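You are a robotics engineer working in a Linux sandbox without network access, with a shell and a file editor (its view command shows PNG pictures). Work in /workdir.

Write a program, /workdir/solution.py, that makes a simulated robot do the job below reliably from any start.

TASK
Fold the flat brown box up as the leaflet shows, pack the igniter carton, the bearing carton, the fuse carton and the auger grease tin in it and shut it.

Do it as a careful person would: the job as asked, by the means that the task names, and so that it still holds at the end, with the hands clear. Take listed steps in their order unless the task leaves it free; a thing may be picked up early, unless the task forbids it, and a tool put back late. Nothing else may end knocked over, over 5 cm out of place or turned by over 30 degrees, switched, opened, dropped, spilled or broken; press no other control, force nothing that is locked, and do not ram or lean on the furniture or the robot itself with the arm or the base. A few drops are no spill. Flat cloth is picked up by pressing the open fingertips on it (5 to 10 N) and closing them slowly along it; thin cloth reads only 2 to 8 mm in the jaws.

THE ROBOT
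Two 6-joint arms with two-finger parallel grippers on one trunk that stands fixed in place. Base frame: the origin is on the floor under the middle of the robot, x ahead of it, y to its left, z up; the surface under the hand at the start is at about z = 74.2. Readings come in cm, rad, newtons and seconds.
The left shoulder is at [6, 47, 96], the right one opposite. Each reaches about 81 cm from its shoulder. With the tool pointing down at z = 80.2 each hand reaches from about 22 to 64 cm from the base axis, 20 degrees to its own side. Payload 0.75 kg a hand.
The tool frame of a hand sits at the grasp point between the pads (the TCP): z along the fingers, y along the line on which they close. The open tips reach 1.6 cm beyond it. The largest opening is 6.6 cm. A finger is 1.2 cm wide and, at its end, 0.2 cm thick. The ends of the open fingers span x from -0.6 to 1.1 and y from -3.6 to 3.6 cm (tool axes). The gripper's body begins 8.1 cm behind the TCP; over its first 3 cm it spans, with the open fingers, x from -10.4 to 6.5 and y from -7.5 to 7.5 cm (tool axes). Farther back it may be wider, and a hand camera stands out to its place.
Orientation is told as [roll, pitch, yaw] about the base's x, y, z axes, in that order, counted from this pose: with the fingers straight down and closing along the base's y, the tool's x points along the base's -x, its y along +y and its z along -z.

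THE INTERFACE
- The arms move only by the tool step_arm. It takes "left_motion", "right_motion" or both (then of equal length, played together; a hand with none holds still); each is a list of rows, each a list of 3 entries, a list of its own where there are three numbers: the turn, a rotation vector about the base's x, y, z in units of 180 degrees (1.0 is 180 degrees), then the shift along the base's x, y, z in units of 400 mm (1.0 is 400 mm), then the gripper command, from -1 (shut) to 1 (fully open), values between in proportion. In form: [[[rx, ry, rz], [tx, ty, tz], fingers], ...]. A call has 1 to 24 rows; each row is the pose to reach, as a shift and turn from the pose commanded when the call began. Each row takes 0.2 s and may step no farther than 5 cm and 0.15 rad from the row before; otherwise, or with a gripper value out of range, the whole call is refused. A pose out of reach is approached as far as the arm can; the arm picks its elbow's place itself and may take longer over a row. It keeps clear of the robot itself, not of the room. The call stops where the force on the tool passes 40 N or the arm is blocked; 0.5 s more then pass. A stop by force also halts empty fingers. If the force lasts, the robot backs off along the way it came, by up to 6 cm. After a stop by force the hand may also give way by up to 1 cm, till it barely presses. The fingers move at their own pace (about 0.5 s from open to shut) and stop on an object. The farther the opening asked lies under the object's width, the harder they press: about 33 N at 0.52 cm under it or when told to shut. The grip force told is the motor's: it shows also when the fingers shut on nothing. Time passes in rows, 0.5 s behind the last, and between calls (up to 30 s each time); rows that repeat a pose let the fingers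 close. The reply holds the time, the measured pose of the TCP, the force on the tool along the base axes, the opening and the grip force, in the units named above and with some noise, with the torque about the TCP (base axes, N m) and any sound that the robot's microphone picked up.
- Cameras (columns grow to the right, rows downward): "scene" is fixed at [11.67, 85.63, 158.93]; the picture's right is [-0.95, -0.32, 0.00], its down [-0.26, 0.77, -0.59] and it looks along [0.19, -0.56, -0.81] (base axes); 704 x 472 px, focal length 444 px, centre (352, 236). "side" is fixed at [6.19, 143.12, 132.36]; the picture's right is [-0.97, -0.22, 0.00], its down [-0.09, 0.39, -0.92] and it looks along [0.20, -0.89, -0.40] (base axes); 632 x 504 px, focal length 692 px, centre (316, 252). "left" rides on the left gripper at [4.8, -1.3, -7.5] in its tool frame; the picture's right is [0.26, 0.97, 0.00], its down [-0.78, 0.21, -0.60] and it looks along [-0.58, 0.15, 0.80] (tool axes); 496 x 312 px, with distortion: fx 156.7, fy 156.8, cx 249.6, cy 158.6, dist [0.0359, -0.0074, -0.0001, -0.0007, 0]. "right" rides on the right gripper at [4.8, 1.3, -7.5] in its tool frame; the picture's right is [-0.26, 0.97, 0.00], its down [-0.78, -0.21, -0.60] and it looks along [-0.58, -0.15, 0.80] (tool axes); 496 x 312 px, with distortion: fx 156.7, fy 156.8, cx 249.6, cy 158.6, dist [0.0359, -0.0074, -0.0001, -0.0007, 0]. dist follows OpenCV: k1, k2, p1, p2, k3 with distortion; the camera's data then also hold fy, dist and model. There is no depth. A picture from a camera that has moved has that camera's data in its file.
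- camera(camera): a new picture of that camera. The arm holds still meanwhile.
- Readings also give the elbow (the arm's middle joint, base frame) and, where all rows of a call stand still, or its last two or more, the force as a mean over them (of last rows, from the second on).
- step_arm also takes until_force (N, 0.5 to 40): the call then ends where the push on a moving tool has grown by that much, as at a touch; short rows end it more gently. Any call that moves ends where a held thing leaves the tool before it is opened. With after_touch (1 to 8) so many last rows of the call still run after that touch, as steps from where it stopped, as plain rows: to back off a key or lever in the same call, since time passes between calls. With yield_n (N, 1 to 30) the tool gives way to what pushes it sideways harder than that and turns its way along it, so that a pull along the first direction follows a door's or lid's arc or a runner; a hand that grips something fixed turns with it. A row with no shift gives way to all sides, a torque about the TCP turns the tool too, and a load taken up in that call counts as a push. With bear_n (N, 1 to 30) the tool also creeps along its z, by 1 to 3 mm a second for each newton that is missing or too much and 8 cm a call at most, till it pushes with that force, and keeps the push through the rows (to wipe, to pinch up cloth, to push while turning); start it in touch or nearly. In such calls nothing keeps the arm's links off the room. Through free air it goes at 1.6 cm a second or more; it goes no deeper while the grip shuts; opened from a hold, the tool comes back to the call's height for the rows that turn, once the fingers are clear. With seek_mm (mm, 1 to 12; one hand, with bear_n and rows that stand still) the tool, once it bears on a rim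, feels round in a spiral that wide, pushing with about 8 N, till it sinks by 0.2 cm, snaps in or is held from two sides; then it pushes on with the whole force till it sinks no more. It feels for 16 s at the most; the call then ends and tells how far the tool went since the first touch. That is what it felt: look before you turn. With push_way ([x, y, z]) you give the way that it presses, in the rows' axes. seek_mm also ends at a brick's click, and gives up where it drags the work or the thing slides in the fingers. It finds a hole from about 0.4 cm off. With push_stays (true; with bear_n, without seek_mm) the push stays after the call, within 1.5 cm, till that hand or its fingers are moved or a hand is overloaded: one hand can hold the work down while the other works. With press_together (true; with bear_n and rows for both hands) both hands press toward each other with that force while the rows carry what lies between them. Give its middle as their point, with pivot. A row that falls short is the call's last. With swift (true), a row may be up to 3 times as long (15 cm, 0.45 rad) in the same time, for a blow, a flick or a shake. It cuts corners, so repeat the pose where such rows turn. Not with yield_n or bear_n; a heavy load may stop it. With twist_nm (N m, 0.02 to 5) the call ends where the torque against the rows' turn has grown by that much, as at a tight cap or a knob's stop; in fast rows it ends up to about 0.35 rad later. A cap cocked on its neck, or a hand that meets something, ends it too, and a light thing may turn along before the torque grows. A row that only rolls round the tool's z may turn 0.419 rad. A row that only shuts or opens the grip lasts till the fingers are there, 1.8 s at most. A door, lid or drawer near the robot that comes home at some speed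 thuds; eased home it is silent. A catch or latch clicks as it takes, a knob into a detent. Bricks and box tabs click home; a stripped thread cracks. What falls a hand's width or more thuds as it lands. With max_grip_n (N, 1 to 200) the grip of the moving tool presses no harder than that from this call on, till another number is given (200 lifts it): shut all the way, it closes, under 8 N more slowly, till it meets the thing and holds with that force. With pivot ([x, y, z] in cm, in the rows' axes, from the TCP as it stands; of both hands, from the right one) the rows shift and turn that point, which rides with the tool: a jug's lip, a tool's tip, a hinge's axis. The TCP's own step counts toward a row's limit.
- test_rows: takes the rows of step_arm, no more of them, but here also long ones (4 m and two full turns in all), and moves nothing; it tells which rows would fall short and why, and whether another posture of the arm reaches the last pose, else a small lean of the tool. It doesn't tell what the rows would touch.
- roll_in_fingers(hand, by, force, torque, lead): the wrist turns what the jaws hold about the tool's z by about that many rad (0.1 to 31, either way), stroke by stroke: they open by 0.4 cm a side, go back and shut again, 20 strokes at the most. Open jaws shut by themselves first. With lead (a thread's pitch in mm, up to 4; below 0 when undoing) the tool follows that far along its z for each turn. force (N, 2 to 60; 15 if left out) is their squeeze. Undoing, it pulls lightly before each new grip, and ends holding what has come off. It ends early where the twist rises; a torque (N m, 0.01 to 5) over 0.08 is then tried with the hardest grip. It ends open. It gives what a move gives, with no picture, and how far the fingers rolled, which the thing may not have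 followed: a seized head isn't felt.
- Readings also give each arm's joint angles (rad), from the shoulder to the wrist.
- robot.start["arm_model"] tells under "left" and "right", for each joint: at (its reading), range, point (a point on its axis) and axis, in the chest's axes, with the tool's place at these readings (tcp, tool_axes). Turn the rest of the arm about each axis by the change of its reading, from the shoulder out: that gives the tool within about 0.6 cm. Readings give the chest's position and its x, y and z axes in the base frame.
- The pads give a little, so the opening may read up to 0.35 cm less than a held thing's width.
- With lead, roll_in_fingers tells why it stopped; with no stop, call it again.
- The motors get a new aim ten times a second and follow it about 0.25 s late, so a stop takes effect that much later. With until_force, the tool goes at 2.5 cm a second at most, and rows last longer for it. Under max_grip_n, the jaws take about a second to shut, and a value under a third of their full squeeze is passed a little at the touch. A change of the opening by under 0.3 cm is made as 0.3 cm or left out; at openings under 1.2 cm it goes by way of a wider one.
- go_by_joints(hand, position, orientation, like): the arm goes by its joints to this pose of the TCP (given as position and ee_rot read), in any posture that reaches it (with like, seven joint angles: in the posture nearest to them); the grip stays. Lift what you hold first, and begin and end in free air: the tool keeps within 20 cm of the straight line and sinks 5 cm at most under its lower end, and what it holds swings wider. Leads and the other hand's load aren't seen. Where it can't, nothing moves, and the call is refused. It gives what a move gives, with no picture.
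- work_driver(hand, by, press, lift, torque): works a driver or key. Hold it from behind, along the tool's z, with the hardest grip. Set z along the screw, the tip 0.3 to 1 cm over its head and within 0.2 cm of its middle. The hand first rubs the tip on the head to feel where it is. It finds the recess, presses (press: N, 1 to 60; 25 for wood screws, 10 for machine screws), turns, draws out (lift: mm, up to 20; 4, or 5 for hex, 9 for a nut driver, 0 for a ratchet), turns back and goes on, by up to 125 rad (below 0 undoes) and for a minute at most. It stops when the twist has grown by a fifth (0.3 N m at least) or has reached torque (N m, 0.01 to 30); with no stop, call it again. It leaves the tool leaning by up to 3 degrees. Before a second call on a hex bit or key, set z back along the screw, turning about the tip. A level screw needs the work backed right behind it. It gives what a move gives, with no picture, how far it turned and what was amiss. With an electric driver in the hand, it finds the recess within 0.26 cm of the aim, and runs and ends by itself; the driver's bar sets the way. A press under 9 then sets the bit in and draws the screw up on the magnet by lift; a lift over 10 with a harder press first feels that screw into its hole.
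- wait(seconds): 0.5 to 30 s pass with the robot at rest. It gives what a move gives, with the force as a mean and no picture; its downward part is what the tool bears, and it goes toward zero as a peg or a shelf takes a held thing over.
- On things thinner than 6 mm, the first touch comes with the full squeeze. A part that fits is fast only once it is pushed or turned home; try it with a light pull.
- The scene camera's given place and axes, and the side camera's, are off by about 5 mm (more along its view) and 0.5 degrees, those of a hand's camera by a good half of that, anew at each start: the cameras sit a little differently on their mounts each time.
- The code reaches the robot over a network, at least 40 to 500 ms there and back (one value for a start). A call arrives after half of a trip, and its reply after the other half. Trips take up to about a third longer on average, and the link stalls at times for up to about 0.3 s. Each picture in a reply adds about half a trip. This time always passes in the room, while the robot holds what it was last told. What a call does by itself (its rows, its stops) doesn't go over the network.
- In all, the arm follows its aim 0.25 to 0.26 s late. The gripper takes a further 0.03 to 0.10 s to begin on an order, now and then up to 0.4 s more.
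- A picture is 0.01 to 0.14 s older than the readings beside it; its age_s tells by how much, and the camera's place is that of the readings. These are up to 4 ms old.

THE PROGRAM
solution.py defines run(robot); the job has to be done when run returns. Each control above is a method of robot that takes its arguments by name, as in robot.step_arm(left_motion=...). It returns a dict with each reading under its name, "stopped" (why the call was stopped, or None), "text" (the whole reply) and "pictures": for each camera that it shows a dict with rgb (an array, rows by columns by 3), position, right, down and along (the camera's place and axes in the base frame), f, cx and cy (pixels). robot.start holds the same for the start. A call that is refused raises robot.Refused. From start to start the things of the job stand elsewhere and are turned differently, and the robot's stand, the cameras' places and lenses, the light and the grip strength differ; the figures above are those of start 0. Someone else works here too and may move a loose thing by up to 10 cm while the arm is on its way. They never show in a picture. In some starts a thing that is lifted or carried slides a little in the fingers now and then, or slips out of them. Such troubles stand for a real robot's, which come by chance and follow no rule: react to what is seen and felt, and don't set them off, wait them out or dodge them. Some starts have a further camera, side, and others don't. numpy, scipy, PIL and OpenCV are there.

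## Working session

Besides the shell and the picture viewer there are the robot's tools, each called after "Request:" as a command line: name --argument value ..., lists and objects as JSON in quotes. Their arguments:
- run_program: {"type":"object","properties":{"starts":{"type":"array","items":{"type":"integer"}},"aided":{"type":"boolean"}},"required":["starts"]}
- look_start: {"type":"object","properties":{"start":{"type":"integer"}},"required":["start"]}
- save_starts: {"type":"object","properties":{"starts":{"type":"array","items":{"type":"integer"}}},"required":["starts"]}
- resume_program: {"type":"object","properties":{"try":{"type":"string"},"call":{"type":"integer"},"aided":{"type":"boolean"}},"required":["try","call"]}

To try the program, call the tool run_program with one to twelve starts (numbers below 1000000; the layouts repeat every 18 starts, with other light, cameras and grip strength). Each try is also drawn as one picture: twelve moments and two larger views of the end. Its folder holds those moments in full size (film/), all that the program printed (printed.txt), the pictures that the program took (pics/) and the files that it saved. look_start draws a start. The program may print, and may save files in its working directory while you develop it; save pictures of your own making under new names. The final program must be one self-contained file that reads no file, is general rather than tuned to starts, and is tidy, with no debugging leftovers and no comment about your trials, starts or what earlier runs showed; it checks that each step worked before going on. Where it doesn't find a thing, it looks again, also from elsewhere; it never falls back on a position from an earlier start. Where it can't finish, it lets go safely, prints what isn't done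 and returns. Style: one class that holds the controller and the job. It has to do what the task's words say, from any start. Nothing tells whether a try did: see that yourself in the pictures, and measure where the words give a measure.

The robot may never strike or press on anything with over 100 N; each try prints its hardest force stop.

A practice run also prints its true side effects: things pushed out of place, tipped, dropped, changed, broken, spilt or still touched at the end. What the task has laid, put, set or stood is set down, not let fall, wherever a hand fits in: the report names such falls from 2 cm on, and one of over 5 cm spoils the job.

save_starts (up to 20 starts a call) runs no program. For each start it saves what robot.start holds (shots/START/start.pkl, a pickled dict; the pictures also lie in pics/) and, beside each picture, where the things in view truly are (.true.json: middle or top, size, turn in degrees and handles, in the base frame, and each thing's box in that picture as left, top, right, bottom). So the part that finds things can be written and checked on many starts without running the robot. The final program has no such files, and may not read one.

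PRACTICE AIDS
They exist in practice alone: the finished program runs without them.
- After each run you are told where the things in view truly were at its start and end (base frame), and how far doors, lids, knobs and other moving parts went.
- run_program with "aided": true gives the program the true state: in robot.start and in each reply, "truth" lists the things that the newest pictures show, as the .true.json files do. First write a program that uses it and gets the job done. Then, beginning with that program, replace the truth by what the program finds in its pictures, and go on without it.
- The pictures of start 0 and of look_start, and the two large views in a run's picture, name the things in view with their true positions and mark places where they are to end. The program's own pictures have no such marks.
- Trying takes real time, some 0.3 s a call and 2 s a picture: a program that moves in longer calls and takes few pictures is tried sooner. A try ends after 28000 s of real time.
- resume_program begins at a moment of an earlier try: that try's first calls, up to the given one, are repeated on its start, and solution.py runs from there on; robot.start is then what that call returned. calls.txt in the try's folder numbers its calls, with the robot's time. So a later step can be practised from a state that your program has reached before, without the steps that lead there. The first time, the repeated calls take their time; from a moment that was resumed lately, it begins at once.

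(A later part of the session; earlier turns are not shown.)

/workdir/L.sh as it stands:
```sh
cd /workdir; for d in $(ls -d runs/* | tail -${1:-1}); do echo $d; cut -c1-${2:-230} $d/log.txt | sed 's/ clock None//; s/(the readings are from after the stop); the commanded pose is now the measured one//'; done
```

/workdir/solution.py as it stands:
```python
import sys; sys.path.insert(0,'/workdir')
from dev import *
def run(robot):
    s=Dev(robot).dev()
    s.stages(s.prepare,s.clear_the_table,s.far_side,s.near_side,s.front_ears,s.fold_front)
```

Request:
run_program --starts '[0,3,14,5]' --aided true

```text
start 0: the program ran to its end; ended at 414 s after 295 calls; force stops 4, the hardest at 50 N; side effects: none; picture: runs/065_start0/film.png
truly, at the start (base frame, cm): flat brown box middle [31.2, 32.9, 74.3], turned -3.0 degrees; igniter carton middle [24.9, -4.1, 75.3], turned -105.0 degrees; flat brown box inside top [31.2, 33.0, 74.5], turned -3.0 degrees; bearing carton middle [33.6, -17.2, 75.2], turned 5.0 degrees; fuse carton middle [45.9, 7.2, 75.2], turned 137.0 degrees; auger grease tin middle [47.9, -8.9, 75.3], turned 30.0 degrees; flat brown box front wall middle [30.7, 21.2, 74.3], turned to -0.0 degrees (shut 90.0, open 0.0); flat brown box wall top middle [30.5, 18.5, 74.3], turned to -0.0 degrees (shut 90.0, open 0.0); flat brown box right front ear middle [43.2, 20.5, 74.3], turned to -0.0 degrees (shut 90.0, open 0.0); flat brown box inner wall middle [30.4, 15.7, 74.3], turned to 0.0 degrees (shut 90.0, open 0.0); flat brown box right side middle [43.8, 32.2, 74.3], turned to 0.0 degrees (shut 90.0, open 0.0); flat brown box left front ear middle [18.1, 21.7, 74.3], turned to -0.0 degrees (shut 90.0, open 0.0); flat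 brown box left side middle [18.6, 33.5, 74.3], turned to 0.0 degrees (shut 90.0, open 0.0); box leaflet middle [66.6, 29.3, 87.5], turned -101.0 degrees; flat brown box back wall middle [31.8, 44.5, 74.3], turned to -0.0 degrees (shut 90.0, open 0.0); flat brown box right back ear middle [44.4, 43.8, 74.3], turned to 0.0 degrees (shut 90.0, open 0.0)
truly, at the end (base frame, cm): flat brown box middle [40.6, 5.8, 74.4], turned 2.0 degrees; igniter carton middle [47.0, -22.4, 75.3], turned 180.0 degrees; flat brown box inside top [40.6, 6.0, 74.5], turned 2.0 degrees; bearing carton middle [27.5, -22.4, 75.2], turned 1.0 degrees; fuse carton middle [40.7, -27.4, 75.2], turned 0.0 degrees; auger grease tin middle [35.7, -22.4, 75.3], turned 30.0 degrees; flat brown box front wall middle [41.1, -5.8, 74.4], turned to 0.1 degrees (shut 90.0, open 0.0); flat brown box right back ear middle [51.2, 17.7, 76.8], turned to -13.9 degrees (shut 90.0, open 0.0); flat brown box wall top middle [41.1, -8.6, 74.4], turned to 0.1 degrees (shut 90.0, open 0.0); flat brown box back wall middle [40.2, 17.4, 74.4], turned to -0.0 degrees (shut 90.0, open 0.0); flat brown box inner wall middle [41.2, -11.3, 74.4], turned to -0.0 degrees (shut 90.0, open 0.0); flat brown box right front ear middle [52.1, -5.4, 76.8], turned to -13.9 degrees (shut 90.0, open 0.0); flat brown box lid middle [39.9, 28.5, 74.3], turned to 0.0 degrees (shut 90.0, open 0.0); flat brown box left front ear middle [28.7, -6.3, 75.5], turned to 0.1 degrees (shut 90.0, open 0.0); flat brown box left back ear middle [27.9, 17.0, 75.5], turned to 0.2 degrees (shut 90.0, open 0.0); flat brown box right side middle [50.9, 6.2, 76.8], turned to 86.4 degrees (shut 90.0, open 0.0)
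truly, parts that move: flat brown box front wall turns from 90 (shut) to 0 (open) degrees: -0 at the start, -0.1 to 0.2 on the way, 0.1 at the end; flat brown box wall top turns from 90 (shut) to 0 (open) degrees: -0 at the start, -0 to 0.1 on the way, 0.1 at the end; flat brown box right front ear turns from 90 (shut) to 0 (open) degrees: -0 at the start, -32.4 to 0.1 on the way, -13.9 at the end; flat brown box inner wall turns from 90 (shut) to 0 (open) degrees: 0 at the start, 0 to 0 on the way, -0 at the end; flat brown box right side turns from 90 (shut) to 0 (open) degrees: 0 at the start, 0 to 147.9 on the way, 86.4 at the end; flat brown box left front ear turns from 90 (shut) to 0 (open) degrees: -0 at the start, -0 to 0.1 on the way, 0.1 at the end; flat brown box left side turns from 90 (shut) to 0 (open) degrees: 0 at the start, 0 to 55.6 on the way, 27.3 at the end; flat brown box back wall turns from 90 (shut) to 0 (open) degrees: -0 at the start, -0.3 to 0.1 on the way, -0 at the end

start 3: the program ran to its end; ended at 550 s after 408 calls; force stops 2, the hardest at 43 N; side effects: none; picture: runs/065_start3/film.png
truly, at the start (base frame, cm): flat brown box middle [33.9, 24.9, 74.3], turned -19.0 degrees; igniter carton middle [33.7, -7.4, 75.3], turned 100.0 degrees; flat brown box inside top [34.0, 25.0, 74.5], turned -19.0 degrees; bearing carton middle [23.4, -6.1, 75.2], turned -85.0 degrees; fuse carton middle [35.3, -20.1, 75.2], turned 176.0 degrees; auger grease tin middle [44.0, -5.2, 75.3], turned 112.0 degrees; flat brown box front wall middle [30.1, 13.9, 74.3], turned to -0.0 degrees (shut 90.0, open 0.0); flat brown box wall top middle [29.1, 11.3, 74.3], turned to -0.0 degrees (shut 90.0, open 0.0); flat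 brown box inner wall middle [28.2, 8.7, 74.3], turned to 0.0 degrees (shut 90.0, open 0.0); flat brown box right front ear middle [41.9, 9.6, 74.3], turned to -0.0 degrees (shut 90.0, open 0.0); flat brown box right side middle [45.8, 20.7, 74.3], turned to 0.0 degrees (shut 90.0, open 0.0); flat brown box left front ear middle [18.1, 18.0, 74.3], turned to -0.0 degrees (shut 90.0, open 0.0); flat brown box left side middle [22.0, 29.1, 74.3], turned to 0.0 degrees (shut 90.0, open 0.0); box leaflet middle [62.9, 17.9, 87.5], turned -101.0 degrees; flat brown box back wall middle [37.8, 35.8, 74.3], turned to -0.0 degrees (shut 90.0, open 0.0); flat brown box right back ear middle [49.7, 31.6, 74.3], turned to 0.0 degrees (shut 90.0, open 0.0)
truly, at the end (base frame, cm): flat brown box middle [34.9, 7.9, 74.4], turned 6.0 degrees; igniter carton middle [27.0, -30.2, 75.3], turned 0.0 degrees; flat brown box inside top [34.9, 8.0, 74.5], turned 6.0 degrees; bearing carton middle [34.9, -22.9, 75.2], turned 180.0 degrees; fuse carton middle [26.9, -23.2, 75.2], turned -180.0 degrees; auger grease tin middle [38.2, -29.7, 75.3], turned 82.0 degrees; flat brown box inner wall middle [35.9, -1.9, 79.4], turned to 61.7 degrees (shut 90.0, open 0.0); flat brown box wall top middle [36.2, -4.3, 78.5], turned to 52.3 degrees (shut 90.0, open 0.0); flat brown box left front ear middle [28.4, -2.0, 77.1], turned to 83.0 degrees (shut 90.0, open 0.0); flat brown box front wall middle [36.0, -2.8, 76.3], turned to 50.4 degrees (shut 90.0, open 0.0); flat brown box right back ear middle [45.4, 20.1, 76.8], turned to -33.9 degrees (shut 90.0, open 0.0); flat brown box right front ear middle [43.0, -0.3, 76.8], turned to 87.7 degrees (shut 90.0, open 0.0); flat brown box back wall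 middle [33.7, 19.4, 74.4], turned to -0.0 degrees (shut 90.0, open 0.0); flat brown box lid middle [32.6, 30.5, 74.3], turned to 0.0 degrees (shut 90.0, open 0.0); flat brown box left back ear middle [22.8, 18.2, 76.7], turned to -13.8 degrees (shut 90.0, open 0.0); flat brown box left side middle [24.6, 6.8, 76.8], turned to 84.9 degrees (shut 90.0, open 0.0)
truly, parts that move: flat brown box front wall turns from 90 (shut) to 0 (open) degrees: -0 at the start, -1 to 90 on the way, 50.4 at the end; flat brown box wall top turns from 90 (shut) to 0 (open) degrees: -0 at the start, -0.3 to 97.1 on the way, 52.3 at the end; flat brown box inner wall turns from 90 (shut) to 0 (open) degrees: 0 at the start, 0 to 109.9 on the way, 61.7 at the end; flat brown box right front ear turns from 90 (shut) to 0 (open) degrees: -0 at the start, -70.1 to 156.5 on the way, 87.7 at the end; flat brown box right side turns from 90 (shut) to 0 (open) degrees: 0 at the start, 0 to 158.4 on the way, 90.5 at the end; flat brown box left front ear turns from 90 (shut) to 0 (open) degrees: -0 at the start, -33.5 to 107.9 on the way, 83 at the end; flat brown box left side turns from 90 (shut) to 0 (open) degrees: 0 at the start, 0 to 148.1 on the way, 84.9 at the end; flat brown box back wall turns from 90 (shut) to 0 (open) degrees: -0 at the start, -0.1 to 0.7 on the way, -0 at the end

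start 14: the program ran to its end; ended at 323 s after 231 calls; force stops 1, the hardest at 47 N; side effects: none; picture: runs/065_start14/film.png
truly, at the start (base frame, cm): flat brown box middle [33.8, 18.7, 74.3], turned -8.0 degrees; igniter carton middle [28.4, -12.2, 75.3], turned 178.0 degrees; flat brown box inside top [33.8, 18.9, 74.5], turned -8.0 degrees; bearing carton middle [46.9, -18.8, 75.2], turned 10.0 degrees; fuse carton middle [31.9, -29.4, 75.2], turned 56.0 degrees; auger grease tin middle [42.3, -9.3, 75.3], turned 148.0 degrees; flat brown box right side middle [46.3, 16.9, 74.3], turned to 0.0 degrees (shut 90.0, open 0.0); flat brown box front wall middle [32.1, 7.2, 74.3], turned to -0.0 degrees (shut 90.0, open 0.0); box leaflet middle [60.8, 16.9, 87.5], turned -92.0 degrees; flat brown box back wall middle [35.5, 30.2, 74.3], turned to -0.0 degrees (shut 90.0, open 0.0); flat brown box right front ear middle [44.6, 5.3, 74.3], turned to -0.0 degrees (shut 90.0, open 0.0); flat brown box wall top middle [31.7, 4.5, 74.3], turned to -0.0 degrees (shut 90.0, open 0.0); flat brown box right back ear middle [48.0, 28.3, 74.3], turned to 0.0 degrees (shut 90.0, open 0.0); flat brown box inner wall middle [31.3, 1.8, 74.3], turned to 0.0 degrees (shut 90.0, open 0.0); flat brown box left side middle [21.3, 20.6, 74.3], turned to 0.0 degrees (shut 90.0, open 0.0); flat brown box left front ear middle [19.6, 9.0, 74.3], turned to -0.0 degrees (shut 90.0, open 0.0)
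truly, at the end (base frame, cm): flat brown box middle [38.1, 4.8, 74.4], turned 4.0 degrees; igniter carton middle [26.9, -37.9, 75.3], turned 179.0 degrees; flat brown box inside top [38.1, 4.9, 74.5], turned 4.0 degrees; bearing carton middle [26.4, -22.8, 75.2], turned 0.0 degrees; fuse carton middle [31.9, -29.4, 75.2], turned 56.0 degrees; auger grease tin middle [36.6, -22.8, 75.3], turned 148.0 degrees; flat brown box front wall middle [38.9, -6.8, 74.4], turned to 0.0 degrees (shut 90.0, open 0.0); flat brown box wall top middle [39.1, -9.6, 74.4], turned to 0.2 degrees (shut 90.0, open 0.0); flat brown box inner wall middle [39.3, -12.3, 74.4], turned to -0.0 degrees (shut 90.0, open 0.0); flat brown box back wall middle [37.2, 16.4, 74.3], turned to -0.0 degrees (shut 90.0, open 0.0); flat brown box right back ear middle [49.0, 16.6, 76.9], turned to -38.3 degrees (shut 90.0, open 0.0); flat brown box lid middle [36.4, 27.4, 74.3], turned to 0.0 degrees (shut 90.0, open 0.0); flat brown box right front ear middle [50.5, -5.7, 76.9], turned to -31.8 degrees (shut 90.0, open 0.0); flat brown box left front ear middle [26.4, -7.9, 74.4], turned to 0.0 degrees (shut 90.0, open 0.0); flat brown box right lid wing middle [48.0, 28.6, 74.4], turned to 0.0 degrees (shut 90.0, open 0.0); box leaflet middle [60.8, 16.9, 87.5], turned -92.0 degrees
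truly, parts that move: flat brown box right side turns from 90 (shut) to 0 (open) degrees: 0 at the start, 0 to 159.5 on the way, 92.3 at the end; flat brown box front wall turns from 90 (shut) to 0 (open) degrees: -0 at the start, -0 to 0.8 on the way, 0 at the end; flat brown box back wall turns from 90 (shut) to 0 (open) degrees: -0 at the start, -0.1 to -0 on the way, -0 at the end; flat brown box right front ear turns from 90 (shut) to 0 (open) degrees: -0 at the start, -73.8 to 0.1 on the way, -31.8 at the end; flat brown box wall top turns from 90 (shut) to 0 (open) degrees: -0 at the start, -0 to 0.2 on the way, 0.2 at the end; flat brown box right back ear turns from 90 (shut) to 0 (open) degrees: 0 at the start, -73.8 to 0.1 on the way, -38.3 at the end; flat brown box inner wall turns from 90 (shut) to 0 (open) degrees: 0 at the start, 0 to 0 on the way, -0 at the end; flat brown box left side turns from 90 (shut) to 0 (open) degrees: 0 at the start, 0 to 13.2 on the way, 0 at the end

start 5: the program ran to its end; ended at 237 s after 155 calls; force stops 0; side effects: none; picture: runs/065_start5/film.png
truly, at the start (base frame, cm): flat brown box middle [47.6, 28.1, 74.3], turned 20.0 degrees; igniter carton middle [39.0, -0.2, 75.3], turned 118.0 degrees; flat brown box inside top [47.6, 28.2, 74.5], turned 20.0 degrees; bearing carton middle [51.8, -13.1, 75.2], turned 29.0 degrees; fuse carton middle [27.9, -6.9, 75.2], turned 99.0 degrees; auger grease tin middle [50.7, -1.7, 75.3], turned -59.0 degrees; flat brown box left side middle [35.8, 23.8, 74.3], turned to 0.0 degrees (shut 90.0, open 0.0); flat brown box left front ear middle [39.8, 12.7, 74.3], turned to -0.0 degrees (shut 90.0, open 0.0); flat brown box left back ear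 middle [31.9, 34.7, 74.3], turned to 0.0 degrees (shut 90.0, open 0.0); flat brown box front wall middle [51.6, 17.1, 74.3], turned to -0.0 degrees (shut 90.0, open 0.0); flat brown box back wall middle [43.7, 39.0, 74.3], turned to -0.0 degrees (shut 90.0, open 0.0); flat brown box wall top middle [52.5, 14.5, 74.3], turned to -0.0 degrees (shut 90.0, open 0.0); flat brown box inner wall middle [53.5, 11.9, 74.3], turned to 0.0 degrees (shut 90.0, open 0.0); flat brown box left lid wing middle [28.9, 45.8, 74.3], turned to 0.0 degrees (shut 90.0, open 0.0); flat brown box right side middle [59.5, 32.3, 74.3], turned to 0.0 degrees (shut 90.0, open 0.0); flat brown box lid middle [39.9, 49.4, 74.3], turned to 0.0 degrees (shut 90.0, open 0.0)
truly, at the end (base frame, cm): flat brown box middle [32.4, 7.2, 74.4], turned 5.0 degrees; igniter carton middle [39.7, -30.0, 75.3], turned 2.0 degrees; flat brown box inside top [32.4, 7.3, 74.5], turned 5.0 degrees; bearing carton middle [27.3, -22.7, 75.2], turned 90.0 degrees; fuse carton middle [28.3, -29.8, 75.2], turned 0.0 degrees; auger grease tin middle [34.2, -23.5, 75.3], turned -164.0 degrees; flat brown box front wall middle [33.3, -4.4, 74.4], turned to -0.0 degrees (shut 90.0, open 0.0); flat brown box wall top middle [33.5, -7.2, 74.4], turned to 0.2 degrees (shut 90.0, open 0.0); flat brown box back wall middle [31.5, 18.8, 74.4], turned to -0.0 degrees (shut 90.0, open 0.0); flat brown box inner wall middle [33.7, -9.9, 74.4], turned to 0.0 degrees (shut 90.0, open 0.0); flat brown box lid middle [30.6, 29.8, 74.3], turned to 0.0 degrees (shut 90.0, open 0.0); flat brown box left front ear middle [20.7, -5.5, 74.4], turned to 0.0 degrees (shut 90.0, open 0.0); flat brown box right back ear middle [44.0, 19.7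, 74.4], turned to 0.1 degrees (shut 90.0, open 0.0); flat brown box right lid wing middle [42.1, 31.1, 74.4], turned to 0.1 degrees (shut 90.0, open 0.0); flat brown box right front ear middle [45.9, -3.6, 74.4], turned to 0.0 degrees (shut 90.0, open 0.0); flat brown box left back ear middle [18.9, 17.7, 74.4], turned to 0.1 degrees (shut 90.0, open 0.0)
truly, parts that move: flat brown box left side turns from 90 (shut) to 0 (open) degrees: 0 at the start, 0 to 0.1 on the way, 0.1 at the end; flat brown box left front ear turns from 90 (shut) to 0 (open) degrees: -0 at the start, -0 to -0 on the way, 0 at the end; flat brown box left back ear turns from 90 (shut) to 0 (open) degrees: 0 at the start, 0 to 0.1 on the way, 0.1 at the end; flat brown box front wall turns from 90 (shut) to 0 (open) degrees: -0 at the start, -0 to -0 on the way, -0 at the end; flat brown box back wall turns from 90 (shut) to 0 (open) degrees: -0 at the start, -0 to -0 on the way, -0 at the end; flat brown box wall top turns from 90 (shut) to 0 (open) degrees: -0 at the start, -0 to 0.2 on the way, 0.2 at the end; flat brown box inner wall turns from 90 (shut) to 0 (open) degrees: 0 at the start, 0 to 0 on the way, 0 at the end; flat brown box left lid wing turns from 90 (shut) to 0 (open) degrees: 0 at the start, 0 to 0 on the way, 0 at the end
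```

```bash
cd /workdir && ./L.sh 4
```

```text
runs/065_start0
== prepare saved 12 real 20
== clear_the_table saved 68 real 114
#82 drag 32.7 8.1 -4.7 e[-0.3 -0.5 -0.4] q=1.00
#96 drag 32.6 7.5 -3.2 e[-0.2 -0.5 -0.3] q=1.00
#110 drag 32.6 7.3 -2.8 e[-0.2 -0.5 -0.6] q=1.00
#127 calibrate 32.5 7.4 -2.8 e[-0.3 -0.4 -0.6] q=1.00
#158 break_side 32.2 7.3 -2.8 e[-0.3 -0.4 -0.6] q=1.00 fS=20
#179 sweep_side 32.0 7.5 -2.9 e[-0.4 -0.4 -0.3] q=0.98 fS=88 fFE=-15 fBE=-13
== far_side saved 179 real 315
#193 carry 40.1 5.0 -0.1 e[-0.4 -0.5 -0.1] q=0.98
   >> 215 stopped in row 2 (left hand): the force on the tool passed its limit at 48 N 
TROUBLE 215 stopped in row 2 (left hand): the force on the tool passed its limit at 48 N (the readings ['<lambda>:978', 'break_side:931', 'move:265'] x=40.3 y=5.5 fS=86.7 fFE=-13.9 fBE=-13.9 nS=38.3
#222 recover 40.3 5.0 0.2 e[-0.3 -0.6 -0. ] q=0.98
   >> 244 stopped in row 1 (left hand): the force on the tool passed its limit at 50 N 
TROUBLE 244 stopped in row 1 (left hand): the force on the tool passed its limit at 50 N (the readings ['<lambda>:978', 'break_side:931', 'move:265'] x=40.4 y=5.5 fS=86.6 fFE=-13.9 fBE=-13.9 nS=54.6
#251 recover 40.3 5.1 0.6 e[-0.3 -0.5 -0.5] q=0.90
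   >> 266 stopped in row 2 (right hand): the force on the tool passed its limit at 48 N 
TROUBLE 266 stopped in row 2 (right hand): the force on the tool passed its limit at 48 N (the reading ['<lambda>:978', 'break_side:925', 'move:265'] x=40.5 y=5.7 yaw=1.07 fS=86.5 fFE=-13.9 fBE=-13.9 nS=28.2
#273 recover 40.3 5.1 0.9 e[-0.4 -0.6 -0.1] q=0.89
#277 approach 40.7 5.4 1.2 e[-0.  -0.3  0.1] q=0.95 nS=0(28)
   >> 288 stopped in row 2 (right hand): the force on the tool passed its limit at 47 N 
TROUBLE 288 stopped in row 2 (right hand): the force on the tool passed its limit at 47 N (the reading ['<lambda>:978', 'break_side:925', 'move:265'] x=40.5 y=5.8 yaw=1.86 fS=86.4 fFE=-13.9 fBE=-13.9 nS=35.3
#295 recover 40.3 5.3 1.7 e[-0.3 -0.5 -0.2] q=0.89
FAILED Trouble('lifting the near side did not succeed') ['near_side:1141', 'fold_side:978', 'attempt:1122']
x=40.6 y=5.8 yaw=1.86 fS=86.4 fFE=-13.9 fBE=-13.9 nS=27.3
runs/065_start14
== prepare saved 12 real 20
== clear_the_table saved 45 real 75
#59 drag 32.3 8.1 -3.7 e[ 0.6 -0.   0.1] q=0.95
#73 drag 32.3 7.3 -2.2 e[ 0.6 -0.1 -0. ] q=0.94
#90 calibrate 32.2 7.4 -2.0 e[ 0.5 -0.   0.1] q=0.99
#121 break_side 31.8 7.2 -1.6 e[ 0.5 -0.   0.3] q=0.93 fS=20
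#142 sweep_side 31.6 7.3 -1.9 e[0.4 0.1 0.3] q=0.94 fS=94 fFE=-39 fBE=-37
== far_side saved 142 real 249
#156 carry 39.1 5.3 4.8 e[0.5 0.  0. ] q=0.90 fFE=-35(-32)
   >> 164 left hand out of reach, approached as far as the arm can: row 1 (row 1: the arm would meet the robot's body; short by 1.2 cm and 0.035 rad)
TROUBLE 164 a hand fell short of its aim ['<lambda>:978', 'break_side:922', 'shut:917', 'bear:355', 'move:265'] x=38.6 y=5.3 yaw=4.79 fS=92.7 fFE=-32 fBE=-38.3
#171 recover 39.0 5.2 4.8 e[ 0.4 -0.   0. ] q=0.89
   >> 179 left hand out of reach, approached as far as the arm can: row 1 (row 1: the arm would meet the robot's body; short by 1.4 cm and 0.035 rad)
TROUBLE 179 a hand fell short of its aim ['<lambda>:978', 'break_side:922', 'shut:917', 'bear:355', 'move:265'] x=38.6 y=5.2 yaw=4.79 fS=92.4 fFE=-31.8 fBE=-38.3
#186 recover 39.0 5.1 4.8 e[ 0.5 -0.   0.1] q=0.91
   >> 193 left hand out of reach, approached as far as the arm can: row 1 (row 1: the arm would meet the robot's body; short by 1.1 cm and 0.017 rad)
   >> 194 left hand out of reach, approached as far as the arm can: row 2 (row 2: the arm would meet the robot's body; short by 0.9 cm and 0.017 rad)
   >> 195 left hand out of reach, approached as far as the arm can: row 1 (row 1: the arm would meet the robot's body; short by 0.4 cm and 0.0 rad)
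   >> 210 stopped in row 2 (right hand): the force on the tool passed its limit at 47 N 
TROUBLE 210 stopped in row 2 (right hand): the force on the tool passed its limit at 47 N (the reading ['<lambda>:978', 'break_side:933', 'move:265'] x=38.1 y=4.8 yaw=4 fS=92.3 fFE=-31.8 fBE=-38.3
#217 recover 38.6 4.8 4.3 e[ 0.5 -0.   0.3] q=0.93
   >> 223 left hand out of reach, approached as far as the arm can: row 1 (row 1: the arm would meet the robot's body; short by 0.4 cm and 0.0 rad)
   >> 224 left hand out of reach, approached as far as the arm can: row 1 (row 1: the arm would meet the robot's body; short by 1.4 cm and 0.017 rad)
TROUBLE 224 a hand fell short of its aim ['<lambda>:978', 'break_side:922', 'shut:917', 'bear:352', 'move:265'] x=38.1 y=4.8 yaw=4 fS=92.3 fFE=-31.8 fBE=-38.3
#231 recover 38.6 4.8 4.3 e[ 0.5 -0.   0.3] q=0.93
FAILED Trouble('lifting the near side did not succeed') ['near_side:1141', 'fold_side:978', 'attempt:1122']
x=38.1 y=4.8 yaw=4 fS=92.3 fFE=-31.8 fBE=-38.3
runs/065_start3
== prepare saved 12 real 19
== clear_the_table saved 57 real 93
#71 drag 30.9 8.5 -9.0 e[ 0.4 -0.1  0.1] q=0.99
#85 drag 31.3 7.4 -4.3 e[ 0.3  0.1 -0. ] q=0.99
#99 drag 31.4 7.1 -3.8 e[0.4 0.1 0.2] q=0.99
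#113 drag 31.4 7.4 -2.4 e[0.4 0.1 0.2] q=0.99
#130 calibrate 31.3 7.4 -2.4 e[0.3 0.1 0.3] q=1.00
#161 break_side 31.0 7.4 -2.0 e[0.3 0.2 0.1] q=0.99 fS=21
#182 sweep_side 30.9 7.4 -2.5 e[0.2 0.2 0.4] q=0.96 fS=92 fFE=-36 fBE=-33
== far_side saved 182 real 306
#196 carry 39.3 5.1 -0.0 e[ 0.3  0.2 -0. ] q=0.93
   >> 204 right hand out of reach, approached as far as the arm can: row 1 (row 1: the arm would meet the robot's body; short by 0.4 cm and 0.017 rad)
   >> 213 right hand out of reach, approached as far as the arm can: row 1 (row 1: the arm would meet the robot's body; short by 0.9 cm and 0.017 rad)
#226 break_side 39.2 5.1 -0.1 e[0.3 0.2 0.2] q=0.93 nS=25
#245 sweep_side 39.2 5.4 0.2 e[0.3 0.2 0.2] q=0.93 nS=86 nFE=-15 nBE=-12
== near_side saved 245 real 424
#259 carry 35.4 6.9 0.5 e[0.2 0.1 0.2] q=0.97
#280 bend_ear 38.7 8.2 26.9 e[ 0.4  0.2 -0. ] q=0.86 fS=87(82) fFE=45(48)
#294 bend_ear 35.6 6.8 5.2 e[0.3 0.2 0.1] q=0.97 fS=83 nS=81 nFE=83~30(54)
#316 bend_ear 35.5 7.1 5.2 e[0.3 0.1 0.2] q=0.96 fS=87 fFE=85~5 nFE=78~25(54)
== front_ears saved 317 clock 439.3 real 573
#336 lift_front 35.1 7.8 5.3 e[0.2 0.2 0.2] q=0.97 FW=32 nS=73 nFE=85(58)
#364 roll_front 35.0 8.0 5.4 e[0.4 0.2 0.3] q=0.97 FW=52 WT=61~4(52) IW=52~5(62) fS=92 fFE=85 nS=80(84) nFE=85
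   >> 379 stopped in row 3 (right hand): the force on the tool passed its limit at 43 N 
TROUBLE 379 stopped in row 3 (right hand): the force on the tool passed its limit at 43 N (the reading ['roll_front:1073', 'move:265'] x=34.7 y=7.8 yaw=5.07 FW=61.1 WT=58.5 IW=61.2 fS=90.7 fFE=92.4 fBE=-33.9 nS=90.1 nFE=95.4 nBE=-
#386 recover 35.0 8.1 5.6 e[0.3 0.2 0.5] q=0.98 nS=85
   >> 401 stopped in row 3 (right hand): the force on the tool passed its limit at 42 N 
TROUBLE 401 stopped in row 3 (right hand): the force on the tool passed its limit at 42 N (the reading ['roll_front:1073', 'move:265'] x=34.9 y=7.8 yaw=5.88 FW=59.5 WT=58.6 IW=61.4 fS=90.6 fFE=90.1 fBE=-33.9 nS=90.5 nFE=89.3 nBE=-
#408 recover 35.3 8.1 6.1 e[0.4 0.2 0.2] q=0.98
FAILED Trouble('rolling the front wall over did not succeed') ['fold_front:1101', 'attempt:1122']
x=34.9 y=7.9 yaw=5.88 FW=50.4 WT=52.3 IW=61.7 fS=90.5 fFE=87.7 fBE=-33.9 nS=84.9 nFE=83 nBE=-13.8
runs/065_start5
== prepare saved 12 real 21
== clear_the_table saved 57 real 106
#71 drag 33.5 8.3 15.1 e[ 0.  -0.   0.1] q=0.94
#85 drag 33.3 7.4 11.0 e[-0.1 -0.   0. ] q=0.95
#99 drag 32.8 7.3 8.8 e[-0.1 -0.  -0.3] q=0.95
#113 drag 32.5 7.3 7.3 e[-0.1 -0.   0. ] q=0.93
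#127 drag 32.4 7.3 6.1 e[-0. -0. -0.] q=0.94
#141 drag 32.3 7.2 5.2 e[-0.1 -0.   0.1] q=0.93
#155 drag 32.3 7.1 4.3 e[-0.1 -0.1 -0.5] q=0.92
FAILED Trouble('the flat box does not slide into place') ['far_side:1135', 'drag:886']
x=32.4 y=7.2 yaw=4.79
```

```bash
cd /workdir && ls && wc -l src/*.py job.py dev.py solution.py && ls runs | tail -8
```

```text
L.sh
__pycache__
build.py
cal0.py
cal1.py
cal2.py
core.py
ctl.py
dev.py
dry.py
exp.py
fits.pkl
full.py
geo.py
goods.py
job.py
lib.py
mont.py
old
pics
plot.py
runs
shots
sight.py
solution.py
src
start0
summ.py
sysid.py
t.py
t1.py
t2.py
t3.py
t4.py
t5.py
t6.py
t7.py
t8.py
tx.py
vis0.py
   98 src/0_head.py
  257 src/1_arms.py
  278 src/2_sight.py
  215 src/3_goods.py
  131 src/4_sides.py
  130 src/5_front.py
   39 src/9_tail.py
  242 job.py
   61 dev.py
    5 solution.py
 1456 total
061_start9
062_start9
063_start9
064_start9
065_start0
065_start14
065_start3
065_start5
```

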